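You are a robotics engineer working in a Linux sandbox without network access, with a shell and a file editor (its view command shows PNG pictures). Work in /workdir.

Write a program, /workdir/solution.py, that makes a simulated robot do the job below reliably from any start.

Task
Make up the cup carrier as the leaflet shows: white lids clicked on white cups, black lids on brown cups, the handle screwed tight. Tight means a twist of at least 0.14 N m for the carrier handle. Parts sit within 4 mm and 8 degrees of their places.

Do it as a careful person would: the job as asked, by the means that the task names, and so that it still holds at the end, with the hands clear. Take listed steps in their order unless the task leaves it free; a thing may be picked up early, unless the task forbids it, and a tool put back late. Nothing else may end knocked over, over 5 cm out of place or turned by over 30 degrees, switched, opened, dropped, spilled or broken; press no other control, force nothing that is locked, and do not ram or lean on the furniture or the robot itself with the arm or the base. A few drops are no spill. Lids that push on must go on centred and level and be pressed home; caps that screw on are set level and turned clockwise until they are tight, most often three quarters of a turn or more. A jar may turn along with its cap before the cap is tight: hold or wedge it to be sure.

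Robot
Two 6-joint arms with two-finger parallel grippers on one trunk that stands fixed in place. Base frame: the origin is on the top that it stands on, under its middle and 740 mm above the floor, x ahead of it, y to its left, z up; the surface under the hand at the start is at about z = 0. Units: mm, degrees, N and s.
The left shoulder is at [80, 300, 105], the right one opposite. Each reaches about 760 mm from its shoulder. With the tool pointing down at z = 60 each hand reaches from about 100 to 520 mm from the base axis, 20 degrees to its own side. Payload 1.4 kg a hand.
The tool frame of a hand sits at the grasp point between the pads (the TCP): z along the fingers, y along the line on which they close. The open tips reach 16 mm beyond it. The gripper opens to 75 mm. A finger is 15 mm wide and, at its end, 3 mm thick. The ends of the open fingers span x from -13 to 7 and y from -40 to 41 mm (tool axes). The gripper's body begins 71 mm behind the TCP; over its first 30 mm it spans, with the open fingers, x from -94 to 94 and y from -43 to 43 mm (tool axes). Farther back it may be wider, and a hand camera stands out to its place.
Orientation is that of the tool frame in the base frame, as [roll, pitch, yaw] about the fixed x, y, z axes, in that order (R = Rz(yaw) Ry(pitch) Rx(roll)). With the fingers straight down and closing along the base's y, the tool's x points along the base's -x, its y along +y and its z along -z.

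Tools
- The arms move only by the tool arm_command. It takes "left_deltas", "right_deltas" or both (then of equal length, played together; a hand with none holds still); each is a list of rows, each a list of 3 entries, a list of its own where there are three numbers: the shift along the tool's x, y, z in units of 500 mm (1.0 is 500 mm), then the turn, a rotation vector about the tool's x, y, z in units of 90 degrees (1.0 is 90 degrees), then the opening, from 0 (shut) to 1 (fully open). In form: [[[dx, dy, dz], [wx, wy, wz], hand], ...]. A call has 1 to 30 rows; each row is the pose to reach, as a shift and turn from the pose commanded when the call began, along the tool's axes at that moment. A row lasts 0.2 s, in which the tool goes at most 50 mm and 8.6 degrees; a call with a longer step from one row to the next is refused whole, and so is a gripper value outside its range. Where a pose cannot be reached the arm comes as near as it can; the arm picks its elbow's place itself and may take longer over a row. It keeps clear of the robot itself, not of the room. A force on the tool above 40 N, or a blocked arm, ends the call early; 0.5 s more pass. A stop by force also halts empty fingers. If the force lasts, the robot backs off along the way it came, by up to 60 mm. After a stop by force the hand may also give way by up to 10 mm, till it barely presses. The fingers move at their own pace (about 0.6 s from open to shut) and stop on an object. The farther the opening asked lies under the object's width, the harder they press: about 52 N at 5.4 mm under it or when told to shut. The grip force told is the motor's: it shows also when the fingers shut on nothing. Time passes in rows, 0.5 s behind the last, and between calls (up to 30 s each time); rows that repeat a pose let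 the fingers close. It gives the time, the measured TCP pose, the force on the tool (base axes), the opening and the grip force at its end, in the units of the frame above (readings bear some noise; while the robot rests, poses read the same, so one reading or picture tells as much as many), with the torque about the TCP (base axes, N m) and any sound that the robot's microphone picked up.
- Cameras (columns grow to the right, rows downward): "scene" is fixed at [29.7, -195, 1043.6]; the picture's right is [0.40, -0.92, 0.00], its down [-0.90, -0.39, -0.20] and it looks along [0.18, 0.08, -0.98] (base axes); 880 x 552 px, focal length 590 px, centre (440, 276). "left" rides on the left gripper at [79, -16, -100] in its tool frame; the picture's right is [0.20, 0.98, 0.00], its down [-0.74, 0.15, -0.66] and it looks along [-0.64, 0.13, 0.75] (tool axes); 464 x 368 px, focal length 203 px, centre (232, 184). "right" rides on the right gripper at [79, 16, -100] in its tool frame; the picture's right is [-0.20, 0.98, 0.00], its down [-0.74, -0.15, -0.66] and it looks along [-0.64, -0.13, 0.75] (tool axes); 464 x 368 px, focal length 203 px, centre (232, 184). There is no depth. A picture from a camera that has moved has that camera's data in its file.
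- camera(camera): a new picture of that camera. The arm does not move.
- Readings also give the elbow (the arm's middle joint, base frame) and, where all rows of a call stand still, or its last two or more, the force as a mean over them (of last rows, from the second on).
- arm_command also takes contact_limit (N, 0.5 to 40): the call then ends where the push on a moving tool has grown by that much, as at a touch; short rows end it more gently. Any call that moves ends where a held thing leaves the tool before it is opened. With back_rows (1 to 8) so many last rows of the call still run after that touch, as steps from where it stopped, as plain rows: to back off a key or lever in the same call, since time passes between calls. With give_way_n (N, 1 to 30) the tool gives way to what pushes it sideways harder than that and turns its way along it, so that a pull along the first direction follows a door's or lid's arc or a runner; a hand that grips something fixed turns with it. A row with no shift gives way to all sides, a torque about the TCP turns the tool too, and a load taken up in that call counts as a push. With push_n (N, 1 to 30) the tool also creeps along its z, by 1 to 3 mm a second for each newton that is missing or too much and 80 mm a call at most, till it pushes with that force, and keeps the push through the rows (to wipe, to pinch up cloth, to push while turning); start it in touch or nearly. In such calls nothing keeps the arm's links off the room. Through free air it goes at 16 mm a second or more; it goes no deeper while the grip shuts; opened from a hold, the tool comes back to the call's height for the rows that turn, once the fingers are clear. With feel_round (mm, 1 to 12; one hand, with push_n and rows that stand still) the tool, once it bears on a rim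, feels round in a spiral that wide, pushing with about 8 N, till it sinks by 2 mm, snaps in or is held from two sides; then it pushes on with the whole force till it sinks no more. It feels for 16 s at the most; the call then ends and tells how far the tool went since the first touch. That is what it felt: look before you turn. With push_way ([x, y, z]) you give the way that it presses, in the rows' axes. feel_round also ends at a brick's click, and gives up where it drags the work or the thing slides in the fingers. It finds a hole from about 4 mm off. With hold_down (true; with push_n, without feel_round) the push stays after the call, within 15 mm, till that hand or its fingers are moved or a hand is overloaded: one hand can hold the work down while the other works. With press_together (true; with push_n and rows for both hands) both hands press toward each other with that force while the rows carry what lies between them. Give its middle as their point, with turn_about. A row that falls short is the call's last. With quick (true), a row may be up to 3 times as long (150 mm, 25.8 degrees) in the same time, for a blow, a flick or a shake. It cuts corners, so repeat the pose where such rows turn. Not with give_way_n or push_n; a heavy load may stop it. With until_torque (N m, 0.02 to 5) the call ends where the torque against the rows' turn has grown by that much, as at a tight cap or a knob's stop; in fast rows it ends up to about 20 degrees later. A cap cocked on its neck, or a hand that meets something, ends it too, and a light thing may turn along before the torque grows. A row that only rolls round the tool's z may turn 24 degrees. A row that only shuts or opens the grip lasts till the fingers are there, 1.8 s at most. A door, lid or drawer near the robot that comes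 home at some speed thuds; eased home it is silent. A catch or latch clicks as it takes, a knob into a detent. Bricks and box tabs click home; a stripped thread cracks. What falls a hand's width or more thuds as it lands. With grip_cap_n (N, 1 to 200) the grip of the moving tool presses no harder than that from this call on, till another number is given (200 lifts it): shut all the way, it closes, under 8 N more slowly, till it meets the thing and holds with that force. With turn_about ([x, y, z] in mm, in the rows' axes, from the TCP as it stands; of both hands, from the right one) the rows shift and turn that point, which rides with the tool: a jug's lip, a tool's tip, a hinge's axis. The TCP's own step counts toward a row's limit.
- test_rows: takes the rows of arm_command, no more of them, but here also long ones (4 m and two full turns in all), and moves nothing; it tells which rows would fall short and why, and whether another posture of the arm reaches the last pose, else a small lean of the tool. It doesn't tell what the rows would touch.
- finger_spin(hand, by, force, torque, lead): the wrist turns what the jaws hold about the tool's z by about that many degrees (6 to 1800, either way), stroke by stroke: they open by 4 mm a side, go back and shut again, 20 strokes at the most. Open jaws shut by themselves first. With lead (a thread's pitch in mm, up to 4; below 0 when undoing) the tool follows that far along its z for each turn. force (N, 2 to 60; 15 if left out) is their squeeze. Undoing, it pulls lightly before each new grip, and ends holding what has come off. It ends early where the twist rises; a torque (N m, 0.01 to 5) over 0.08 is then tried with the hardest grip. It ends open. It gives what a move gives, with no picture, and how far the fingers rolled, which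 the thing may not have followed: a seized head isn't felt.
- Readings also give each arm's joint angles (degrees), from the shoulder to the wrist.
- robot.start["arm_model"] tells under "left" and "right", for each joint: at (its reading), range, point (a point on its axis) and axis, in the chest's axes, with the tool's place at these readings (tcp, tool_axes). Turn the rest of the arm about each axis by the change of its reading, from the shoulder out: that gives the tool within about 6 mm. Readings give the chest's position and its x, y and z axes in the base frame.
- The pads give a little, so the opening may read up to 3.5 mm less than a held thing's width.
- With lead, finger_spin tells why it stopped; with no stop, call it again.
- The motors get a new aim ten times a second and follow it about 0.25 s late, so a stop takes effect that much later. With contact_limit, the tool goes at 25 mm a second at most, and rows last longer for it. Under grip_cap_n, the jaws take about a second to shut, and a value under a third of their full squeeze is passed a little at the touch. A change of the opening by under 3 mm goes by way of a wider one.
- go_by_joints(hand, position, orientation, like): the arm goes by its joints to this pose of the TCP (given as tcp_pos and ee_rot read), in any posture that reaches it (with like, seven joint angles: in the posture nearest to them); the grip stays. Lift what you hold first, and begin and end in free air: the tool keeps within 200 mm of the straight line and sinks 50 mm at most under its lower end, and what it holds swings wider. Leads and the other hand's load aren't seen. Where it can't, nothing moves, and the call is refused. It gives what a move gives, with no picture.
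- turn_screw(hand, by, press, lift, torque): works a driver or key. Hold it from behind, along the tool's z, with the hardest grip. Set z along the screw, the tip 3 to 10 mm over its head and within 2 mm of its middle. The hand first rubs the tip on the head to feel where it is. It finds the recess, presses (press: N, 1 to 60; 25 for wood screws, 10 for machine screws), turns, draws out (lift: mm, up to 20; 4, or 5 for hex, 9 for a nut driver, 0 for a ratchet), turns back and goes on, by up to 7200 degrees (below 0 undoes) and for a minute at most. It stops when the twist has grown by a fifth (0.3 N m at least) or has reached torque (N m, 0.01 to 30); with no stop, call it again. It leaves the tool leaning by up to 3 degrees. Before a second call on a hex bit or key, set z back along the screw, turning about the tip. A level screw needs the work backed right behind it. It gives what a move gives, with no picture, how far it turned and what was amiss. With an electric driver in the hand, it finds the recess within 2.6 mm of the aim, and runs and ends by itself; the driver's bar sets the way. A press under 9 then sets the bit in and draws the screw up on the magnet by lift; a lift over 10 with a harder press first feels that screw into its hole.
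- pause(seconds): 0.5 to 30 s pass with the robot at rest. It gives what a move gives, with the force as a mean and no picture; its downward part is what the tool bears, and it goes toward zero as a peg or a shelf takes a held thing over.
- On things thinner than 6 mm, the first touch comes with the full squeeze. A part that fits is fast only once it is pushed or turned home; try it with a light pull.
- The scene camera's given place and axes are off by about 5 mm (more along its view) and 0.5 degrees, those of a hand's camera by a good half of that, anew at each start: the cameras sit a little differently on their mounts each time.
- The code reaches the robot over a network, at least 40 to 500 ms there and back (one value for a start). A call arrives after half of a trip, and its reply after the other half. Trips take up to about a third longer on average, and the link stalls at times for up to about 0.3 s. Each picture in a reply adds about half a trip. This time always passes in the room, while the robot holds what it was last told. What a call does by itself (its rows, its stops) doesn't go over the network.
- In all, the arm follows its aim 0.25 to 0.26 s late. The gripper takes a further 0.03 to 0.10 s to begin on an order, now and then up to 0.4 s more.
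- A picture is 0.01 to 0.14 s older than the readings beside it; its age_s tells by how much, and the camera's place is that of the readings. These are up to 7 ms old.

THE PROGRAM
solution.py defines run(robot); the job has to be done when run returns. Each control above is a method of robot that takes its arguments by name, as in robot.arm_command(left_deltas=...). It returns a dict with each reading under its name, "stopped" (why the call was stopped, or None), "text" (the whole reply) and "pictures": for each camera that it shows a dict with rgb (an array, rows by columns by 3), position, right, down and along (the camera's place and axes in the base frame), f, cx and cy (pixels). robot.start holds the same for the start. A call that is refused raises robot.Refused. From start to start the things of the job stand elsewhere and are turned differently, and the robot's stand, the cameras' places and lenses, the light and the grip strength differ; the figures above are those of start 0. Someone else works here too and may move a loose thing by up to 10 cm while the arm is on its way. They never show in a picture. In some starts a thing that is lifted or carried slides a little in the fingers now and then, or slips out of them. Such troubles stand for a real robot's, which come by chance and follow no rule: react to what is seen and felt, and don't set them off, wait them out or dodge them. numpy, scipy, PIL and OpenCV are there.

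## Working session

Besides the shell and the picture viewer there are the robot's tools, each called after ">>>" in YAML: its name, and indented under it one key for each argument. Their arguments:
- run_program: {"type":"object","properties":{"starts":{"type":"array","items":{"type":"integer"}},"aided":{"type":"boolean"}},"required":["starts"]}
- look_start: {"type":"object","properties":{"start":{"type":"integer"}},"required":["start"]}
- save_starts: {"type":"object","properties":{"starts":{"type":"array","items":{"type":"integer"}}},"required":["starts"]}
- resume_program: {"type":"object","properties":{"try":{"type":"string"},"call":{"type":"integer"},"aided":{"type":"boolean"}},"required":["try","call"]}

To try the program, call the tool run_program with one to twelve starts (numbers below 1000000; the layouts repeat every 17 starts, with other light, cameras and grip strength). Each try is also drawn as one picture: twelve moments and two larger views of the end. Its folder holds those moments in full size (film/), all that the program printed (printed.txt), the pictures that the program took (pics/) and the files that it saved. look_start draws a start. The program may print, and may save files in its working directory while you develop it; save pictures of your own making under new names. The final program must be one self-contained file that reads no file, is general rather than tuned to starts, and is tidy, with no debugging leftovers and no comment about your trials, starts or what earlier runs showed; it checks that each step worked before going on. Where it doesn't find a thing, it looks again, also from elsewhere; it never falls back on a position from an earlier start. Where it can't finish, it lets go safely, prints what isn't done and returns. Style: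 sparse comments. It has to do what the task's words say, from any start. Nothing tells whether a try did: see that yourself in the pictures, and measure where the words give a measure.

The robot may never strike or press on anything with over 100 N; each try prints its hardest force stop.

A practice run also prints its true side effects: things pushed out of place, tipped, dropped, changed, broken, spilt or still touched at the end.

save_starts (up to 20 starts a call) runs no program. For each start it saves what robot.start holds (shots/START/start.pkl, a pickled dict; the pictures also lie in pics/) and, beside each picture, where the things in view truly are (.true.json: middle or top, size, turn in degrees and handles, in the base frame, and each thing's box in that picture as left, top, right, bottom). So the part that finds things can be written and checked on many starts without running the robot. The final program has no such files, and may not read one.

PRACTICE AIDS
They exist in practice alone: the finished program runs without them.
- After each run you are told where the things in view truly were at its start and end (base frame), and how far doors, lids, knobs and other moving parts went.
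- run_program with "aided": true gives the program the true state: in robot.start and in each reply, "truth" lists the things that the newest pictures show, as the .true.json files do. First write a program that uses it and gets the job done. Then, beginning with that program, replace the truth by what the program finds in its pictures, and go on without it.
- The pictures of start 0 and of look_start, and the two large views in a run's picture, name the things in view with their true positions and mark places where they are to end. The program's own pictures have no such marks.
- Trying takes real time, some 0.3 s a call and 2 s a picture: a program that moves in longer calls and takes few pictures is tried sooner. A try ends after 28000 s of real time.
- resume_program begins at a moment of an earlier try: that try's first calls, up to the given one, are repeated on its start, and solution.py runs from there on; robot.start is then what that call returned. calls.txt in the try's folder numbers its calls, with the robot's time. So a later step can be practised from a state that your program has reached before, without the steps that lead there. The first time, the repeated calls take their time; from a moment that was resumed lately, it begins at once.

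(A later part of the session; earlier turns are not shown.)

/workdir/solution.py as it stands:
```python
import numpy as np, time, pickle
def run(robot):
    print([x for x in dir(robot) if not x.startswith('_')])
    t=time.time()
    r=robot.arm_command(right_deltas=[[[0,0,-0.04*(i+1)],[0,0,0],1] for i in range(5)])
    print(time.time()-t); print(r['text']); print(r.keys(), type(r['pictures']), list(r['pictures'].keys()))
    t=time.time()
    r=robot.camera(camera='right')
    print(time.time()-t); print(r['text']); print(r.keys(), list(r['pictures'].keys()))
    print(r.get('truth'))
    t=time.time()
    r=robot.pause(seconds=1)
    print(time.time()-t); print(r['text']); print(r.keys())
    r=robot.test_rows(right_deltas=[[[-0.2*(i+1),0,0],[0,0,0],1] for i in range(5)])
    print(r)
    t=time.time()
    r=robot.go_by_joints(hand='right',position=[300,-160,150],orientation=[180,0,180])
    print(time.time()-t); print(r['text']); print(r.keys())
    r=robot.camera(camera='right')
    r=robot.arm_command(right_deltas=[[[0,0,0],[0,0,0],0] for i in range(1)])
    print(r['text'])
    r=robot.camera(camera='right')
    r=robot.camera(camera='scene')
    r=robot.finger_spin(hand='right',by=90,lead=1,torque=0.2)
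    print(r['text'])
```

View /workdir/runs/002_start0/film.png

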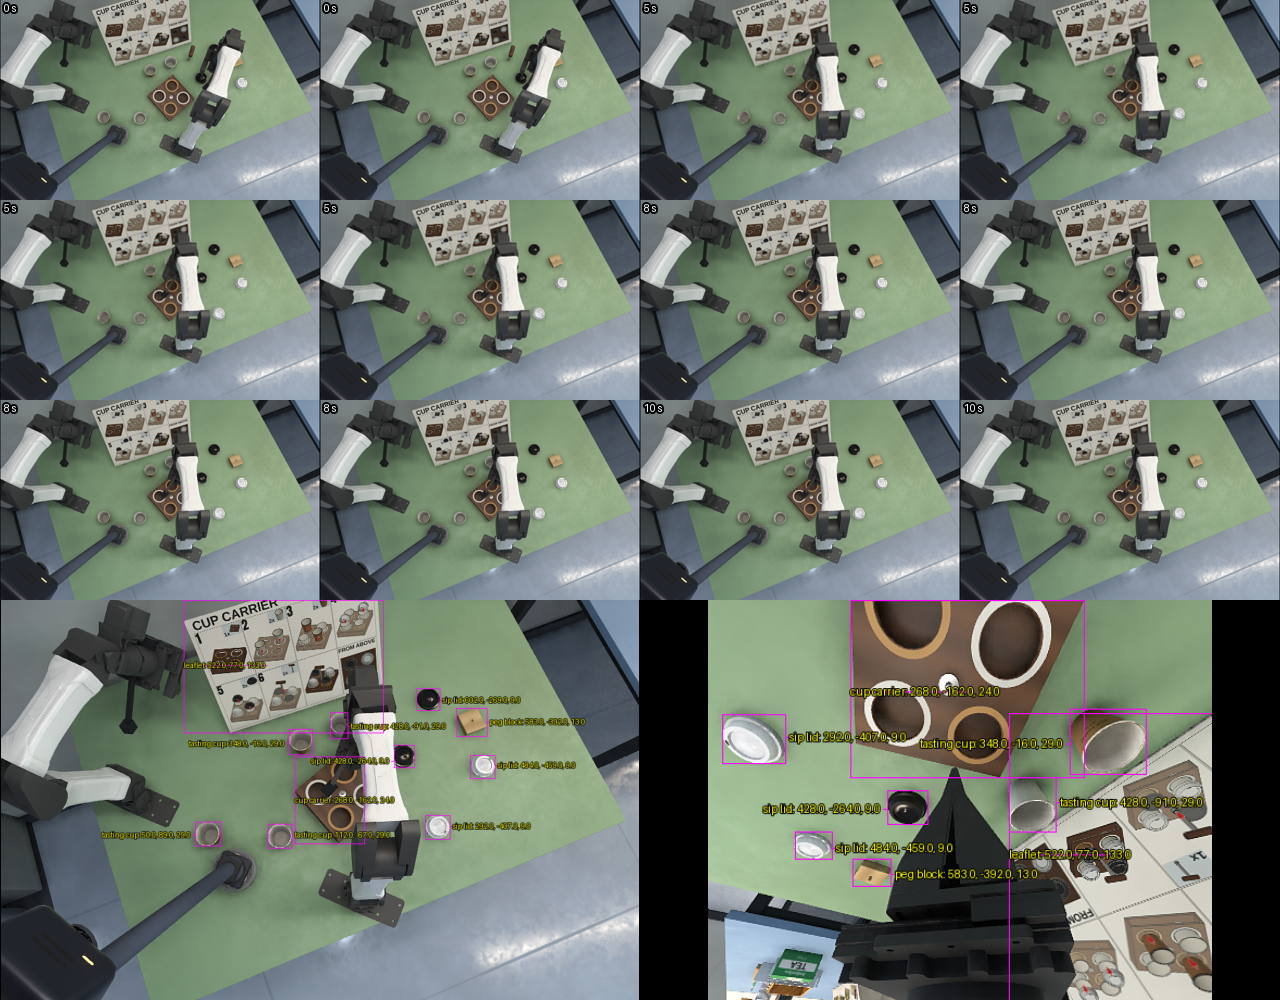

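```bash
cd /workdir; mkdir -p src; cat > tmp/k.py <<'E'
import pickle,numpy as np
from scipy.spatial.transform import Rotation as Ro
np.set_printoptions(precision=3,suppress=True,linewidth=160)
def T(R,p):
    M=np.eye(4);M[:3,:3]=R;M[:3,3]=p;return M
for s in [0,3,7,12]:
  d=pickle.load(open(f'shots/{s}/start.pkl','rb'))
  for h in ['left','right']:
    m=d['arm_model'][h]; q=np.array([0,0,0,90,90,90,0.])
    M=np.eye(4); pts=[];ax=[]
    for i in range(7):
        a=np.array(m['axis'][i]);p=np.array(m['point'][i])
        pts.append(M[:3,:3]@p+M[:3,3]);ax.append(M[:3,:3]@a)
        R=Ro.from_rotvec(a*np.radians(q[i]-m['at'][i])).as_matrix()
        M=M@T(R,p-R@p)
    t=M@T(np.array(m['tool_axes']).T,m['tcp'])
    if s==0: print(np.array(pts),np.array(ax))
    print(s,h,t[:3,3],Ro.from_matrix(t[:3,:3]).as_euler('xyz',degrees=True))
    c=d['pictures'][h]; Tt=T(Ro.from_euler('xyz',d[h+'_ee_rot'],degrees=True).as_matrix(),d[h+'_tcp_pos'])
    C=T(np.array([c['right'],c['down'],c['along']]).T,c['position'])
    print((np.linalg.inv(Tt)@C)[:3].ravel())
E
python3 tmp/k.py; python3 -c "
from PIL import Image
W=Image.new('RGB',(1856,736))
for i,n in enumerate(['002','006']): W.paste(Image.open(f'runs/002_start0/pics/{n}_right.png').resize((928,736),Image.BICUBIC),(928*i,0))
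W.save('tmp/a.png')"; which gcc g++ cc; python3 -c "import matplotlib"; python3 --version
```

```text
[[ 60.    300.    -40.9  ]
 [ 80.002 299.941   0.   ]
 [ 80.002 299.941   0.   ]
 [ 79.965 299.988 264.014]
 [325.006 299.941 324.041]
 [364.493 299.985 250.04 ]
 [325.068 300.05  214.749]] [[ 0.  0. -1.]
 [-0.  1.  0.]
 [ 0.  0.  0.]
 [-0.  1. -0.]
 [-0.  1. -0.]
 [ 1. -0.  0.]
 [-0.  0.  1.]]
0 left [281.081 300.004  83.757] [-179.996    0.011  179.996]
[   0.202   -0.738   -0.644   78.901    0.979    0.153    0.132  -16.854    0.001   -0.657    0.754 -100.599]
[[  60.    -300.     -40.9  ]
 [  80.001 -299.985    0.   ]
 [  80.001 -299.985    0.   ]
 [  79.995 -299.941  264.042]
 [ 325.004 -299.966  323.992]
 [ 364.488 -300.02   250.063]
 [ 324.994 -299.953  214.675]] [[ 0.  0.  1.]
 [-0.  1.  0.]
 [ 0.  0.  0.]
 [-0.  1.  0.]
 [-0.  1. -0.]
 [-1. -0.  0.]
 [-0.  0. -1.]]
0 right [ 280.958 -300.017   83.69 ] [ 180.      -0.004 -179.994]
[ -0.205  -0.738  -0.643  78.255   0.979  -0.156  -0.134  17.323  -0.001  -0.657   0.754 -99.76 ]
3 left [281.029 300.004  83.708] [ 179.995    0.008 -179.994]
[   0.203   -0.738   -0.644   78.9      0.979    0.153    0.134  -15.803   -0.      -0.657    0.754 -100.692]
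3 right [ 280.922 -300.001   83.675] [-179.998    0.    -179.999]
[  -0.204   -0.738   -0.643   78.224    0.979   -0.153   -0.134   15.702    0.001   -0.657    0.754 -100.004]
7 left [281.014 299.955  83.761] [ 179.998    0.006 -179.997]
[   0.202   -0.738   -0.643   79.03     0.979    0.152    0.133  -16.968   -0.      -0.657    0.754 -100.417]
7 right [ 281.01  -299.995   83.719] [-179.998    0.003  179.997]
[ -0.204  -0.738  -0.643  79.177   0.979  -0.154  -0.133  17.185  -0.001  -0.657   0.754 -99.588]
12 left [281.01  299.991  83.72 ] [-179.999   -0.003  179.999]
[   0.202   -0.739   -0.643   78.002    0.979    0.152    0.133  -16.491   -0.001   -0.657    0.754 -100.393]
12 right [ 280.997 -299.988   83.744] [-179.999   -0.001  180.   ]
[ -0.204  -0.738  -0.643  79.678   0.979  -0.155  -0.132  16.336  -0.002  -0.656   0.755 -99.894]
Python 3.13.15which: no gcc in (/usr/local/sbin:/usr/local/bin:/usr/sbin:/usr/bin:/sbin:/bin)
which: no g++ in (/usr/local/sbin:/usr/local/bin:/usr/sbin:/usr/bin:/sbin:/bin)
which: no cc in (/usr/local/sbin:/usr/local/bin:/usr/sbin:/usr/bin:/sbin:/bin)
Traceback (most recent call last):
  File "<string>", line 1, in <module>
    import matplotlib
ModuleNotFoundError: No module named 'matplotlib'
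```

View /workdir/tmp/a.png

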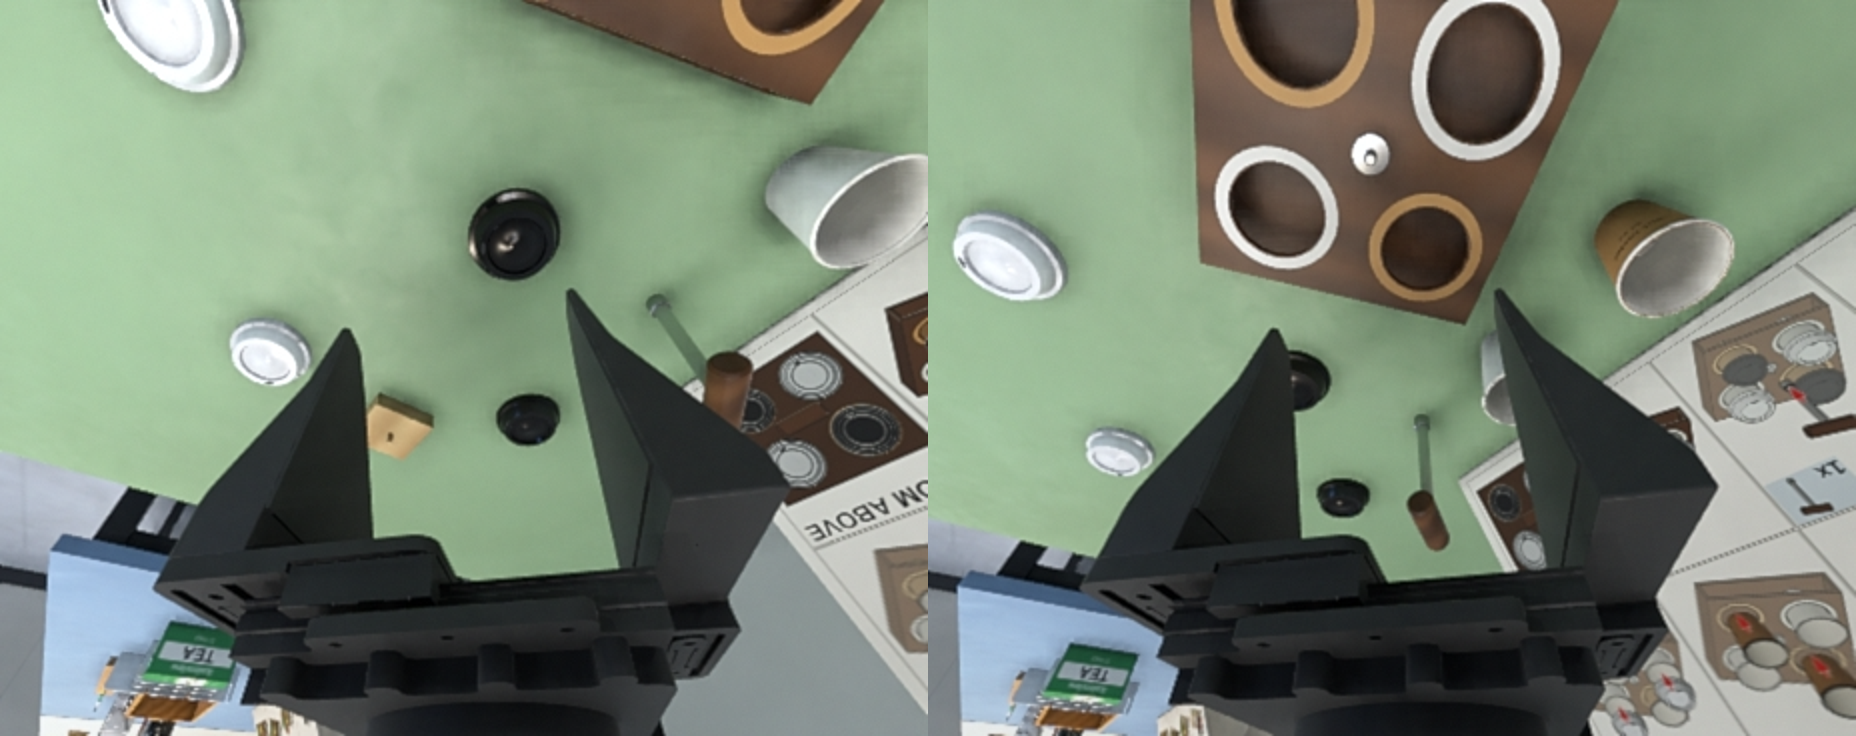

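```bash
cd /workdir; cat > tmp/k2.py <<'E'
import pickle,numpy as np,cv2
from scipy.spatial.transform import Rotation as Ro
np.set_printoptions(precision=2,suppress=True,linewidth=160)
def T(R,p):
    M=np.eye(4);M[:3,:3]=R;M[:3,3]=p;return M
rows=[]
for s in range(16):
    d=pickle.load(open(f'shots/{s}/start.pkl','rb'));h='right'
    c=d['pictures'][h]; Tt=T(Ro.from_euler('xyz',d[h+'_ee_rot'],degrees=True).as_matrix(),d[h+'_tcp_pos'])
    C=T(np.array([c['right'],c['down'],c['along']]).T,c['position'])
    X=np.linalg.inv(Tt)@C
    print(s,X[:3,3],Ro.from_matrix(X[:3,:3]).as_euler('xyz',degrees=True),d[h+'_opening'])
    im=c['rgb']; t=[]
    for (u,v),sg in (((172,170),-1),((287,150),1)):
        a=cv2.resize(im[v-14:v+14,u-12:u+12],None,fx=8,fy=8,interpolation=cv2.INTER_NEAREST)
        for x in (-3,0,3):
          p=np.linalg.inv(X)@[x,sg*37.5,16,1]
          uu=c['cx']+c['f']*p[0]/p[2];vv=c['cy']+c['f']*p[1]/p[2]
          cv2.circle(a,(int((uu-u+12)*8),int((vv-v+14)*8)),2,(255,0,0),-1)
        t.append(a)
    rows.append(np.hstack(t))
cv2.imwrite('tmp/a.png',np.vstack([np.hstack(rows[i*4:i*4+4]) for i in range(4)])[...,::-1])
E
python3 tmp/k2.py
```

```text
0 [ 78.25  17.32 -99.76] [-41.05   0.07 101.84] 74.9
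1 [ 79.08  15.7  -99.96] [-41.05   0.02 101.75] 75.0
2 [ 77.98  16.45 -99.57] [-41.06  -0.06 101.77] 75.1
3 [  78.22   15.7  -100.  ] [-41.09  -0.03 101.76] 75.1
4 [  79.04   17.22 -100.01] [-41.08   0.07 101.7 ] 74.8
5 [ 78.04  16.81 -99.78] [-41.03   0.06 101.75] 74.8
6 [ 78.48  15.81 -99.85] [-41.09  -0.09 101.8 ] 74.9
7 [ 79.18  17.19 -99.59] [-41.05   0.05 101.77] 74.9
8 [ 77.95  16.45 -99.75] [-41.09  -0.09 101.7 ] 75.3
9 [ 78.76  17.17 -99.79] [-41.1    0.02 101.7 ] 74.9
10 [ 78.86  15.46 -99.7 ] [-41.13   0.09 101.67] 75.0
11 [ 79.31  17.11 -99.85] [-41.13  -0.05 101.65] 74.9
12 [ 79.68  16.34 -99.89] [-41.02   0.12 101.75] 75.0
13 [ 79.05  15.82 -99.65] [-41.13   0.14 101.65] 75.0
14 [ 78.45  15.9  -99.63] [-41.05  -0.09 101.7 ] 75.2
15 [ 79.33  17.   -99.5 ] [-41.06   0.   101.63] 74.8
```

View /workdir/tmp/a.png

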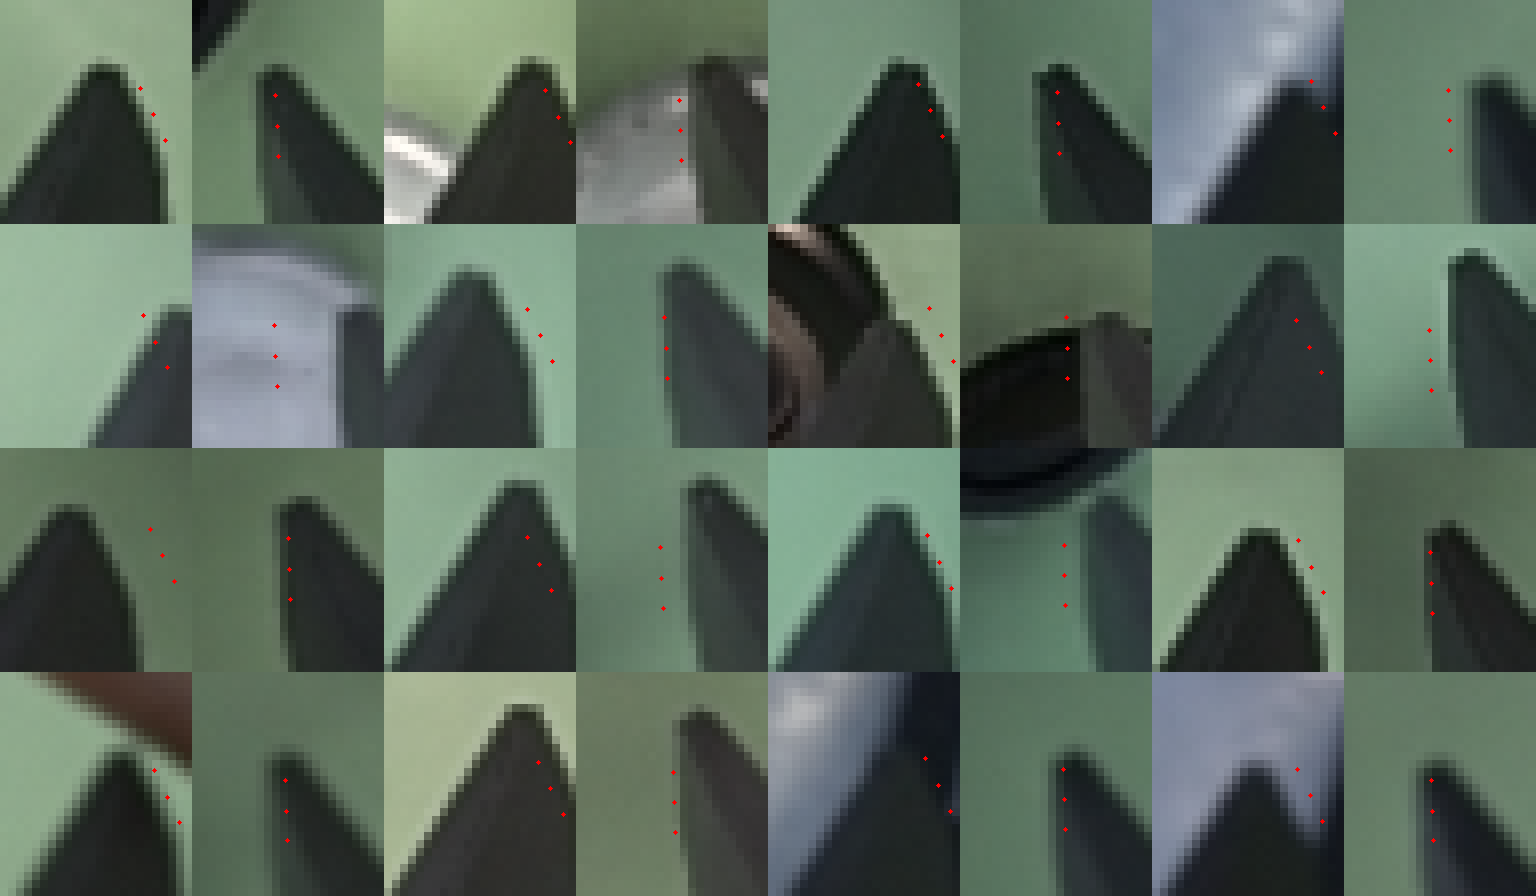

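```bash
cd /workdir; cat > src/a_geom.py <<'E'
"""Makes up the cup carrier: cups into their rings, lids clicked on, the handle screwed tight."""
import itertools

import cv2
import numpy as np
from scipy import ndimage, optimize
from scipy.spatial.transform import Rotation

UP = np.array([0.0, 0.0, 1.0])


# ---------------------------------------------------------------- geometry

def rot(axis, degrees):
    c, s = np.cos(np.radians(degrees)), np.sin(np.radians(degrees))
    if axis == "x":
        return np.array([[1, 0, 0], [0, c, -s], [0, s, c]])
    if axis == "y":
        return np.array([[c, 0, s], [0, 1, 0], [-s, 0, c]])
    return np.array([[c, -s, 0], [s, c, 0], [0, 0, 1]])


def turned(vector):
    return cv2.Rodrigues(np.radians(np.asarray(vector, float)))[0]


def turn_of(R):
    return Rotation.from_matrix(R[:3, :3]).as_rotvec(degrees=True)


def pose(R=None, p=(0, 0, 0)):
    T = np.eye(4)
    if R is not None:
        T[:3, :3] = R
    T[:3, 3] = p
    return T


def inv(T):
    return pose(T[:3, :3].T, -T[:3, :3].T @ T[:3, 3])


def apply(T, points):
    return np.asarray(points, float) @ T[:3, :3].T + T[:3, 3]


def shifted(T, by):
    return pose(T[:3, :3], T[:3, 3] + by)


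def about(point, R):
    return pose(R, point - R @ point)


def blend(A, B, t):
    R = A[:3, :3] @ turned(t * turn_of(A[:3, :3].T @ B[:3, :3]))
    return pose(R, A[:3, 3] + t * (B[:3, 3] - A[:3, 3]))


def norm(v):
    return np.linalg.norm(v, axis=-1)


def unit(v):
    v = np.asarray(v, float)
    return v / np.maximum(norm(v), 1e-9)[..., None]


def wrap(degrees, period=360.0):
    return (degrees + period / 2) % period - period / 2


def heading(v):
    return np.degrees(np.arctan2(v[1], v[0]))


def angle_between(a, b):
    return np.degrees(np.arccos(np.clip(unit(a) @ unit(b), -1, 1)))


def aligning(a, b):
    """The least rotation that takes direction a to direction b."""
    axis = np.cross(a, b)
    if norm(axis) < 1e-6:
        axis = np.cross(a, [0.6, 0.8, 0.01])
    return turned(unit(axis) * angle_between(a, b))


def circle(radius, z=0.0, n=48):
    a = np.arange(n) * 2 * np.pi / n
    return np.c_[radius * np.cos(a), radius * np.sin(a), np.full(n, float(z))]


# ---------------------------------------------------------------- kinematics

SHOULDER = np.array([20.0, 0.0, 105.0])
UPPER_ARM = np.array([0.0, 0.0, 264.0])
FOREARM = np.array([-60.0, 0.0, 245.0])
WRIST = np.array([0.0, 0.0, 74.0])
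TOOL = np.array([44.0, 0.0, 166.3])


class Chain:
    """One arm's six joints, counted alike for both sides."""

    def __init__(self, side, model):
        s = 1.0 if side == "right" else -1.0
        self.signs = np.array([s, 1, 1, 1, s, s])
        self.foot = np.array([*model["point"][0][:2], 0.0])
        ends = np.array([self.angles(end) for end in np.array(model["range"]).T])
        self.low, self.high = ends.min(0), ends.max(0)

    def angles(self, reading):
        return (np.delete(np.asarray(reading, float), 2) - [0, 0, 0, 0, 90, 0]) * self.signs

    def frames(self, q):
        """The frame after each joint, then the tool's."""
        T, out = np.eye(4), []
        for axis, angle, link in zip("zyyyxz", q, (self.foot, SHOULDER, UPPER_ARM, FOREARM, WRIST, 0)):
            T = T @ pose(rot(axis, angle), link)
            out.append(T)
        return out + [T @ pose(p=TOOL)]

    def tool(self, q):
        return self.frames(q)[-1]

    def solve(self, T, margin=1.0):
        """Joint angles for a tool pose, or None if it is out of reach."""
        w = T[:3, 3] - T[:3, :3] @ TOOL - self.foot
        yaw = heading(w)
        M = rot("z", -yaw) @ T[:3, :3]
        pitch = np.arctan2(M[0, 2], M[2, 2])
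        x = np.hypot(w[0], w[1]) - SHOULDER[0] - WRIST[2] * np.sin(pitch)
        z = w[2] - SHOULDER[2] - WRIST[2] * np.cos(pitch)
        a, b = UPPER_ARM[2], np.hypot(FOREARM[0], FOREARM[2])
        cosine = (x * x + z * z - a * a - b * b) / (2 * a * b)
        if abs(cosine) > 0.985:
            return None
        bend = np.arccos(cosine)
        shoulder = np.degrees(np.arctan2(x, z) - np.arctan2(b * np.sin(bend), a + b * cosine))
        elbow = np.degrees(bend - np.arctan2(FOREARM[0], FOREARM[2]))
        q = np.array([yaw, shoulder, elbow, wrap(np.degrees(pitch) - shoulder - elbow),
                      -np.degrees(np.arcsin(np.clip(M[1, 2], -1, 1))), np.degrees(np.arctan2(M[1, 0], M[1, 1]))])
        return q if self.slack(q) >= margin else None

    def slack(self, q):
        return min((q - self.low).min(), (self.high - q).min())
E
cat > tmp/k3.py <<'E'
exec(open('src/a_geom.py').read())
import pickle
out=[]
for s,h in ((10,'right'),(6,'right'),(11,'left'),(0,'left'),(14,'right'),(13,'left')):
    d=pickle.load(open(f'shots/{s}/start.pkl','rb'))
    ch=Chain(h,d['arm_model'][h]); q=ch.angles(d[h+'_joint angles']); T=ch.tool(q)
    print(T[:3,3]-d[h+'_tcp_pos'],ch.solve(T)-q)
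    c=d['pictures']['scene'];C=pose(np.array([c['right'],c['down'],c['along']]).T,c['position'])
    def pr(P):
        p=apply(inv(C),P);return p[...,:2]/p[...,2:]*c['f']+[c['cx'],c['cy']]
    m=pr(apply(T,[-20,0,-120])); r=int(190*c['f']/norm(apply(T,[-20,0,-120])-C[:3,3]));k=300/r
    A=np.array([[k,0,-k*(m[0]-r-.5)],[0,k,-k*(m[1]-r-.5)]])
    im=cv2.warpAffine((255*(c['rgb']/255)**.6).astype(np.uint8),A,(600,600),flags=cv2.INTER_CUBIC)
    for x in range(-150,101,50):
        for z in range(-300,1,50):
            u=(pr(apply(T,[x,0,z]))-m+r)*k
            cv2.circle(im,tuple(u.astype(int)),2,(255,0,0) if x or z else (0,0,255),-1)
    out.append(im)
cv2.imwrite('tmp/a.png',np.vstack([np.hstack(out[:3]),np.hstack(out[3:])])[...,::-1])
E
python3 tmp/k3.py
```

```text
[-0.05075587  0.16143143  0.19034781] [ 4.44089210e-16  3.55271368e-15  1.42108547e-14 -2.84217094e-14
  0.00000000e+00  5.55111512e-16]
[ 0.16195361  0.20816154 -0.05971102] [ 3.55271368e-15  1.06581410e-14 -1.42108547e-14  2.84217094e-14
 -1.11022302e-16  3.71924713e-15]
[0.13702229 0.33914783 0.21640728] [-1.77635684e-15  1.06581410e-14 -2.84217094e-14  2.84217094e-14
 -2.77555756e-16 -3.55271368e-15]
[-0.12187459 -0.13815339 -0.19187385] [ 1.50990331e-14 -1.06581410e-14  1.42108547e-14  2.13162821e-14
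  7.21644966e-15  1.32116540e-14]
[-0.32215341  0.41012805 -0.33607385] [-2.13162821e-14  2.44249065e-15 -1.42108547e-14  5.68434189e-14
  1.11022302e-15 -1.42108547e-14]
[-0.0846945   0.20750984 -0.16920122] [-1.77635684e-15 -1.33226763e-15  0.00000000e+00 -2.84217094e-14
  4.99600361e-16  0.00000000e+00]
```

View /workdir/tmp/a.png

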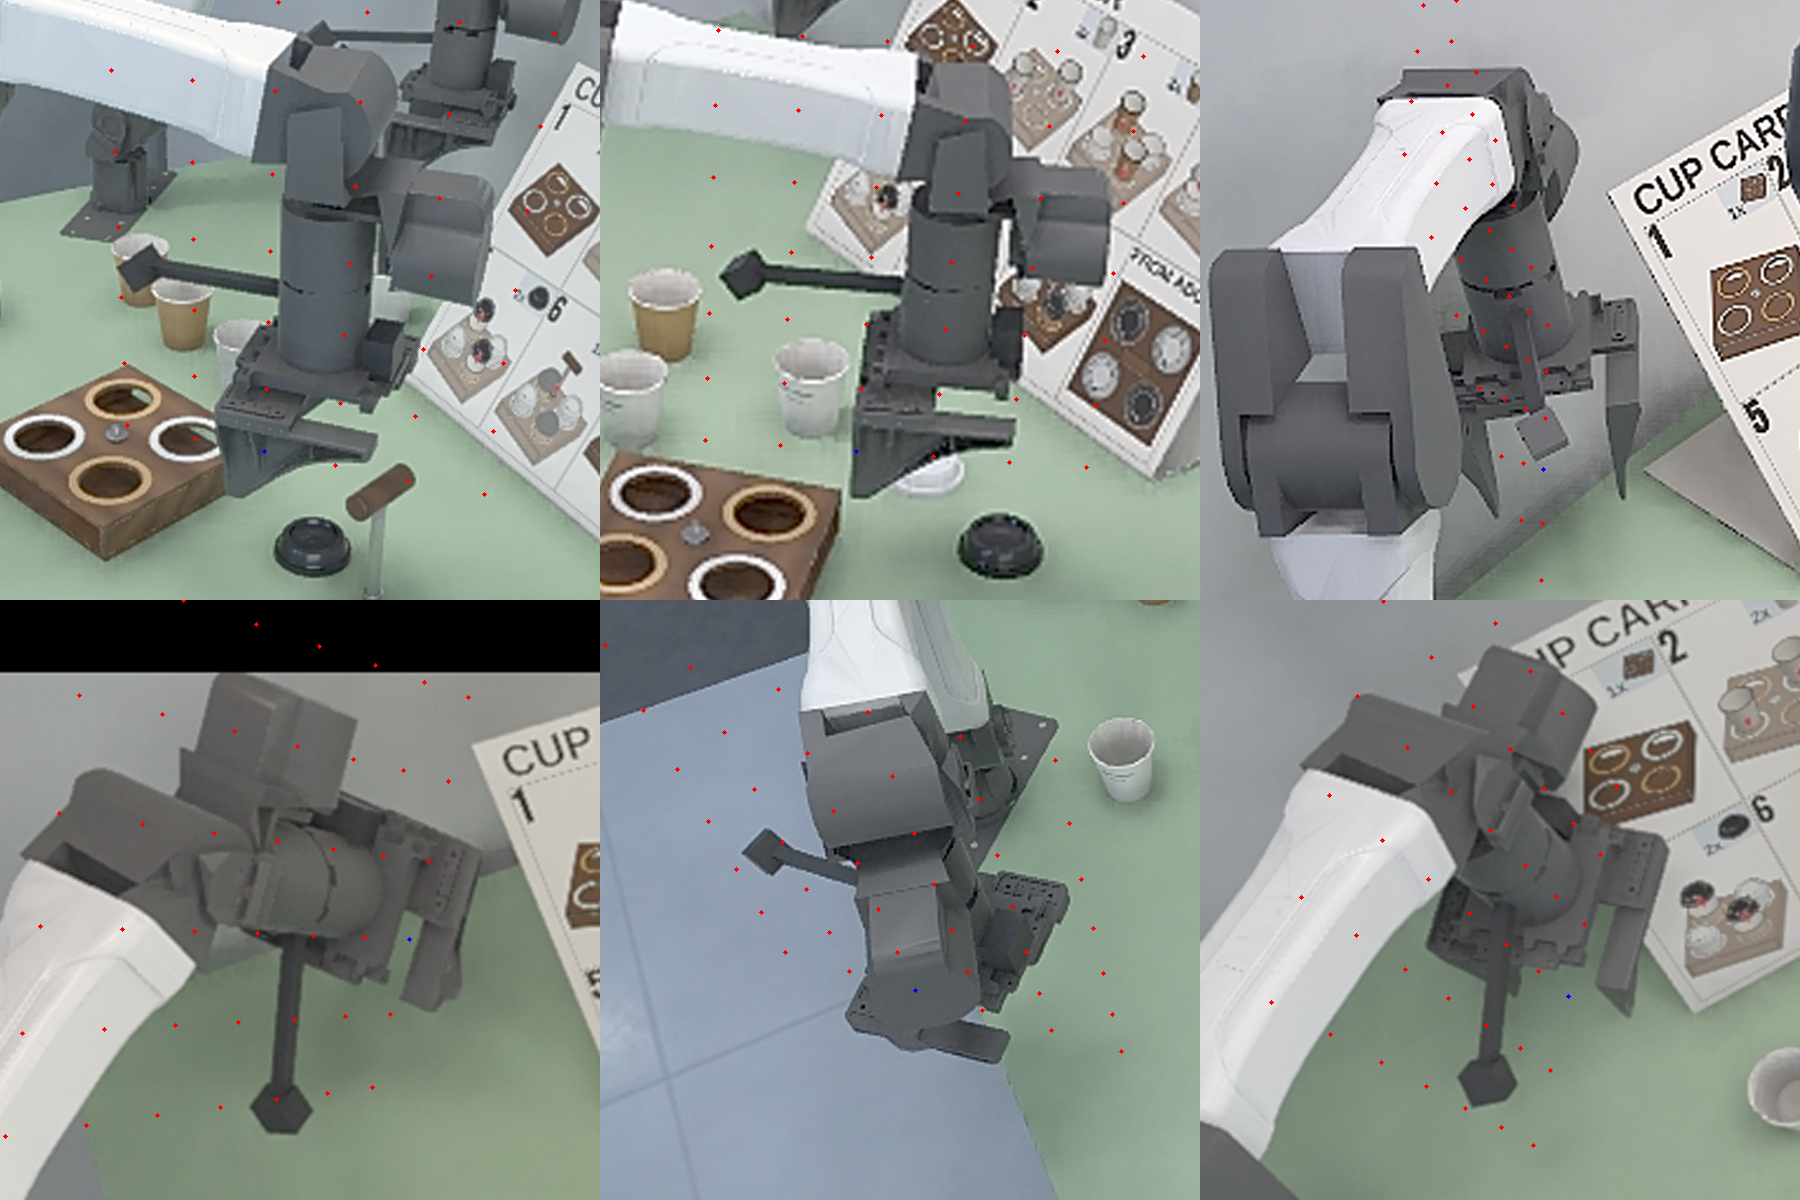

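```bash
cd /workdir; cat > src/z_dev.py <<'E'


import pickle as _pk, time as _tm, traceback as _tb
_run = run
LOG = []
class _Rec:
    def __init__(s, r):
        s._r = r; s.Refused = r.Refused; s.start = r.start; s.n = 0
        s._log('start', {}, r.start)
    def _log(s, name, kw, out):
        o = {k: v for k, v in out.items() if k != 'pictures'}
        o['pictures'] = {c: {k: v for k, v in p.items() if k != 'rgb'} for c, p in out.get('pictures', {}).items()}
        LOG.append((s.n, name, kw, o))
    def __getattr__(s, name):
        f = getattr(s._r, name)
        def g(**kw):
            s.n += 1
            out = f(**kw)
            s._log(name, kw, out)
            return out
        return g
def note(*a):
    with np.printoptions(precision=1, suppress=True, linewidth=200):
        print('[%d]' % (LOG[-1][0] if LOG else 0), *[round(float(x), 2) if isinstance(x, (float, np.floating)) else x for x in a])
def keep(name, **kw):
    LOG.append((LOG[-1][0] if LOG else 0, 'keep:' + name, _pk.loads(_pk.dumps(kw)), {}))
def run(robot):
    t0 = _tm.process_time()
    try:
        _run(_Rec(robot))
    finally:
        print('cpu', round(_tm.process_time() - t0))
        _pk.dump(LOG, open('log.pkl', 'wb'))
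E
cat > tmp/e1.py <<'E'
def goj(robot,h,T):
    try:
        return robot.go_by_joints(hand=h,position=T[:3,3].tolist(),orientation=Rotation.from_matrix(T[:3,:3]).as_euler('xyz',degrees=True).tolist())
    except robot.Refused as e: print('refused',e)
def run(robot):
    h='right';ch=Chain(h,robot.start['arm_model'][h])
    c=robot.start['pictures']['scene'];cp=np.array(c['position'])
    goj(robot,h,ch.tool([0,10,70,60,0,0]))
    P=cp+400*unit(np.array(c['along'])+0.1*np.array(c['down']))
    d=unit(P-cp)
    for name,ax in (('y',[0,1,0]),('-y',[0,-1,0]),('x',[1,0,0]),('-x',[-1,0,0]),('-z',[0,0,-1])):
        best=None
        for a in range(0,360,10):
            R=turned(d*a)@aligning(np.array(ax,float),d)
            T=pose(R,P-R@[-40,0,-40]);q=ch.solve(T)
            if q is not None and (best is None or ch.slack(q)>best[0]): best=(ch.slack(q),T,q)
        print(name,best and best[2])
        if best:
            if goj(robot,h,best[1]):
                robot.camera(camera='scene')
    robot.arm_command(right_deltas=[[[0,0,0],[0,0,0],0.2]])
    robot.camera(camera='scene')
E
cat src/a_geom.py tmp/e1.py src/z_dev.py > solution.py
```

```text
(no output)
```

>>> run_program:
  starts: [10]
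  aided: true

```text
start 10: the program ran to its end; ended at 4 s after 4 calls; force stops 0; side effects: none; picture: runs/003_start10/film.png
truly, at the start (base frame, mm): cup carrier middle [252.0, -192.0, 24.0], turned 152.0 degrees; tasting cup middle [312.0, -39.0, 29.0], turned 132.0 degrees; tasting cup middle [231.0, 27.0, 29.0], turned 135.0 degrees; tasting cup middle [403.0, 132.0, 29.0], turned 95.0 degrees; tasting cup middle [163.0, 95.0, 29.0], turned 49.0 degrees; sip lid middle [603.0, -301.0, 9.0], turned 65.0 degrees; sip lid middle [608.0, -550.0, 9.0], turned -12.0 degrees; sip lid middle [518.0, -375.0, 9.0], turned 143.0 degrees; sip lid middle [429.0, -243.0, 9.0], turned 40.0 degrees; carrier handle middle [484.0, -288.0, 55.0], turned 65.0 degrees; peg block middle [619.0, -428.0, 13.0], turned -45.0 degrees; leaflet middle [658.0, -55.0, 133.0], turned -44.0 degrees
truly, at the end (base frame, mm): cup carrier middle [252.0, -192.0, 24.0], turned 152.0 degrees; tasting cup middle [312.0, -39.0, 29.0], turned 132.0 degrees; tasting cup middle [231.0, 27.0, 29.0], turned 135.0 degrees; tasting cup middle [403.0, 132.0, 29.0], turned 95.0 degrees; tasting cup middle [163.0, 95.0, 29.0], turned 49.0 degrees; sip lid middle [603.0, -301.0, 9.0], turned 65.0 degrees; sip lid middle [608.0, -550.0, 9.0], turned -12.0 degrees; sip lid middle [518.0, -375.0, 9.0], turned 143.0 degrees; sip lid middle [429.0, -243.0, 9.0], turned 40.0 degrees; carrier handle middle [484.0, -288.0, 55.0], turned 65.0 degrees; peg block middle [619.0, -428.0, 13.0], turned -45.0 degrees; leaflet middle [658.0, -55.0, 133.0], turned -44.0 degrees
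y None
-y None
x None
-x None
-z [-39.79696499  67.03118992  29.0151884  -53.21364483  23.50845388
  39.12846314]
refused it found no way there; nothing moved
cpu 0
```

```bash
cd /workdir; cat > tmp/lib0.py <<'E'
class A0:
    def __init__(s,robot,h):
        s.r=robot;s.h=h;s.ch=Chain(h,robot.start['arm_model'][h]);s.q=s.ch.angles(robot.start[h+'_joint angles']);s.cmd=s.ch.tool(s.q);s.op=1;s.qc=s.q.copy()
    def rows(s,Ts,**kw):
        for i in range(0,len(Ts),30):
            rows=[]
            for T in Ts[i:i+30]:
                D=inv(s.cmd)@T; rows.append([(D[:3,3]/500).tolist(),(turn_of(D)/90).tolist(),s.op])
            r=s.r.arm_command(**{s.h+'_deltas':rows},**kw); s.cmd=Ts[i:i+30][-1]; s.q=s.ch.angles(r[s.h+'_joint angles'])
            for k in r:
                if 'reach' in k or (k=='stopped' and r[k]): print(k,r[k])
        s.last=r
        return r
    def goq(s,q,still=2):
        q=np.array(q,float);n=2
        while True:
            Ts=[s.ch.tool(s.qc+(q-s.qc)*t) for t in np.linspace(0,1,n)]
            if all(norm((inv(a)@b)[:3,3])<45 and norm(turn_of(inv(a)@b))<8 for a,b in zip(Ts,Ts[1:])): break
            n+=1
        s.qc=q
        for i in range(1,len(Ts),18):
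            r=s.rows(Ts[i:i+18]+([Ts[-1]]*still if i+18>=len(Ts) else []))
        return r
E
cat > tmp/e1.py <<'E'
def run(robot):
    h='right';a=A0(robot,h);ch=a.ch
    c=robot.start['pictures']['scene'];cp=np.array(c['position']);C=pose(np.array([c['right'],c['down'],c['along']]).T,cp)
    a.goq([0,10,70,60,0,0])
    for name,ax in (('y',[0,1,0]),('-y',[0,-1,0]),('x',[1,0,0]),('-x',[-1,0,0]),('-z',[0,0,-1])):
        def f(q):
            T=ch.tool(q);P=apply(T,[-40,0,-40]);p=apply(inv(C),P)
            return np.r_[(T[:3,:3]@ax-unit(P-cp))*30,norm(P-cp)/100,np.maximum(abs(p[:2]/p[2])-[.5,.25],0)*50,max(0,260-P[2])/5]
        rs=[optimize.least_squares(f,np.r_[-40,30,60,np.random.uniform(-70,70,3)],bounds=(np.maximum(ch.low+6,[-200,-200,30,-200,-200,-200]),ch.high-6)) for _ in range(8)]
        b=min(rs,key=lambda r:r.cost);note(name,b.x,b.fun)
        a.goq(b.x);note(a.q-b.x);robot.camera(camera='scene')
    a.op=.2;a.goq(b.x)
    robot.camera(camera='scene')
E
cat src/a_geom.py tmp/lib0.py tmp/e1.py src/z_dev.py > solution.py
```

```text
(no output)
```

>>> run_program:
  starts: [10]
  aided: true

```text
start 10: the program ran to its end; ended at 43 s after 17 calls; force stops 0; side effects: none; picture: runs/004_start10/film.png
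truly, at the start (base frame, mm): cup carrier middle [252.0, -192.0, 24.0], turned 152.0 degrees; tasting cup middle [312.0, -39.0, 29.0], turned 132.0 degrees; tasting cup middle [231.0, 27.0, 29.0], turned 135.0 degrees; tasting cup middle [403.0, 132.0, 29.0], turned 95.0 degrees; tasting cup middle [163.0, 95.0, 29.0], turned 49.0 degrees; sip lid middle [603.0, -301.0, 9.0], turned 65.0 degrees; sip lid middle [608.0, -550.0, 9.0], turned -12.0 degrees; sip lid middle [518.0, -375.0, 9.0], turned 143.0 degrees; sip lid middle [429.0, -243.0, 9.0], turned 40.0 degrees; carrier handle middle [484.0, -288.0, 55.0], turned 65.0 degrees; peg block middle [619.0, -428.0, 13.0], turned -45.0 degrees; leaflet middle [658.0, -55.0, 133.0], turned -44.0 degrees
truly, at the end (base frame, mm): cup carrier middle [252.0, -192.0, 24.0], turned 152.0 degrees; tasting cup middle [312.0, -39.0, 29.0], turned 132.0 degrees; tasting cup middle [231.0, 27.0, 29.0], turned 135.0 degrees; tasting cup middle [403.0, 132.0, 29.0], turned 95.0 degrees; tasting cup middle [163.0, 95.0, 29.0], turned 49.0 degrees; sip lid middle [603.0, -301.0, 9.0], turned 65.0 degrees; sip lid middle [608.0, -550.0, 9.0], turned -12.0 degrees; sip lid middle [518.0, -375.0, 9.0], turned 143.0 degrees; sip lid middle [429.0, -243.0, 9.0], turned 40.0 degrees; carrier handle middle [484.0, -288.0, 55.0], turned 65.0 degrees; leaflet middle [658.0, -55.0, 133.0], turned -44.0 degrees
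[1] y [-52.9  50.9  30.  -22.1 -73.9  -0.5] [0.2 0.1 0.  4.5 0.  0.  0. ]
[2] [ 0.1 -0.9  1.   0.6  0.5 -0.6]
[3] -y [-48.7  52.5  30.  -20.6  82.    6.2] [-0.2 -0.2  0.   4.5  0.1  0.   0. ]
[5] [-0.2 -0.1  0.3 -3.1 -0.5 -2.7]
[6] x [-52.9  50.9  30.  -22.  -73.9  90. ] [0.2 0.1 0.  4.5 0.  0.  0. ]
[8] [ 0.3 -0.1  1.3  0.8  0.5 -1.2]
[9] -x [-52.9  50.9  30.  -22.1 -73.9 -90. ] [0.2 0.1 0.  4.4 0.  0.  0. ]
[11] [ 0.2  0.2 -0.2 -0.2 -0.   0.5]
[12] -z [-52.9  50.9  30.  -22.    0.5  93.4] [0.  0.  0.  3.4 0.  0.  0. ]
[14] [ 0.1  0.4 -0.2 -0.1 -0.6 -0.5]
cpu 4
```

```bash
cd /workdir; cat > dev.py <<'E'
import pickle,glob,os,sys
import numpy as np, cv2
np.set_printoptions(precision=2,suppress=True,linewidth=180)
def rundir(n): return glob.glob(f'/workdir/runs/{int(n):03d}_*')[0]
def load(n):
    d=rundir(n); f=glob.glob(d+'/**/log.pkl',recursive=True)[0]
    return pickle.load(open(f,'rb'))
def shots(n,cam=None):
    d=rundir(n); L=load(n); last=None; out=[]
    for i,name,kw,o in L:
        if 't' in o: last=o
        for c,p in o.get('pictures',{}).items():
            if cam and c!=cam: continue
            p=dict(p); p['rgb']=cv2.imread(f'{d}/pics/{i:03d}_{c}.png')[...,::-1].copy(); p['n']=i;p['cam']=c;p['read']=last;p['truth']=o.get('truth')
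            out.append(p)
    return out
def sheet(ims,cols,path='/workdir/tmp/a.png'):
    h=max(i.shape[0] for i in ims);w=max(i.shape[1] for i in ims);cols=min(cols,len(ims))
    S=np.zeros((h*((len(ims)+cols-1)//cols),w*cols,3),np.uint8)
    for k,i in enumerate(ims): S[(k//cols)*h:(k//cols)*h+i.shape[0],(k%cols)*w:(k%cols)*w+i.shape[1]]=i
    cv2.imwrite(path,S[...,::-1])
def label(im,t):
    cv2.putText(im,str(t),(4,16),cv2.FONT_HERSHEY_SIMPLEX,.55,(0,0,0),3);cv2.putText(im,str(t),(4,16),cv2.FONT_HERSHEY_SIMPLEX,.55,(255,255,0),1);return im
E
cat > tmp/k3.py <<'E'
exec(open('src/a_geom.py').read());exec(open('dev.py').read())
out=[]
for c in shots(4,'scene')[1:]:
    d=c['read'];h='right'
    T=pose(Rotation.from_euler('xyz',d[h+'_ee_rot'],degrees=True).as_matrix(),d[h+'_tcp_pos'])
    C=pose(np.array([c['right'],c['down'],c['along']]).T,c['position'])
    def pr(P):
        p=apply(inv(C),P);return p[...,:2]/p[...,2:]*c['f']+[c['cx']-.5,c['cy']-.5]
    cl=apply(inv(T),C[:3,3]);print(cl)
    k=np.argmax(abs(cl));a,b=[i for i in range(3) if i!=k]
    lo=np.array([-140,-120,-200]);G=np.zeros((600,600,3));G[...,a]=lo[a]+np.arange(600)[None]/2.5;G[...,b]=lo[b]+np.arange(600)[:,None]/2.5
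    G[...,k]=[0,45*np.sign(cl[k]),-30][k]
    u=pr(apply(T,G)).astype(np.float32)
    im=cv2.remap((255*(c['rgb']/255)**.6).astype(np.uint8),u[...,0],u[...,1],cv2.INTER_CUBIC)
    for x in range(0,240,20):
        for z in range(0,240,20):
            cv2.circle(im,(int(x*2.5),int(z*2.5)),1,(255,0,0) if (x+lo[a]) and (z+lo[b]) else (0,0,255),2)
        cv2.putText(im,str(x+lo[a]),(int(x*2.5)-10,12),0,.35,(255,255,0));cv2.putText(im,str(x+lo[b]),(0,int(x*2.5)+4),0,.35,(255,255,0))
    out.append(im)
sheet(out,3)
E
python3 tmp/k3.py
```

```text
[ WARN:0@0.475] global loadsave.cpp:275 findDecoder imread_('/workdir/runs/004_start10/pics/003_scene.png'): can't open/read file: check file path/integrity
Traceback (most recent call last):
  File "/workdir/tmp/k3.py", line 3, in <module>
    for c in shots(4,'scene')[1:]:
             ~~~~~^^^^^^^^^^^
  File "<string>", line 14, in shots
TypeError: 'NoneType' object is not subscriptable
```

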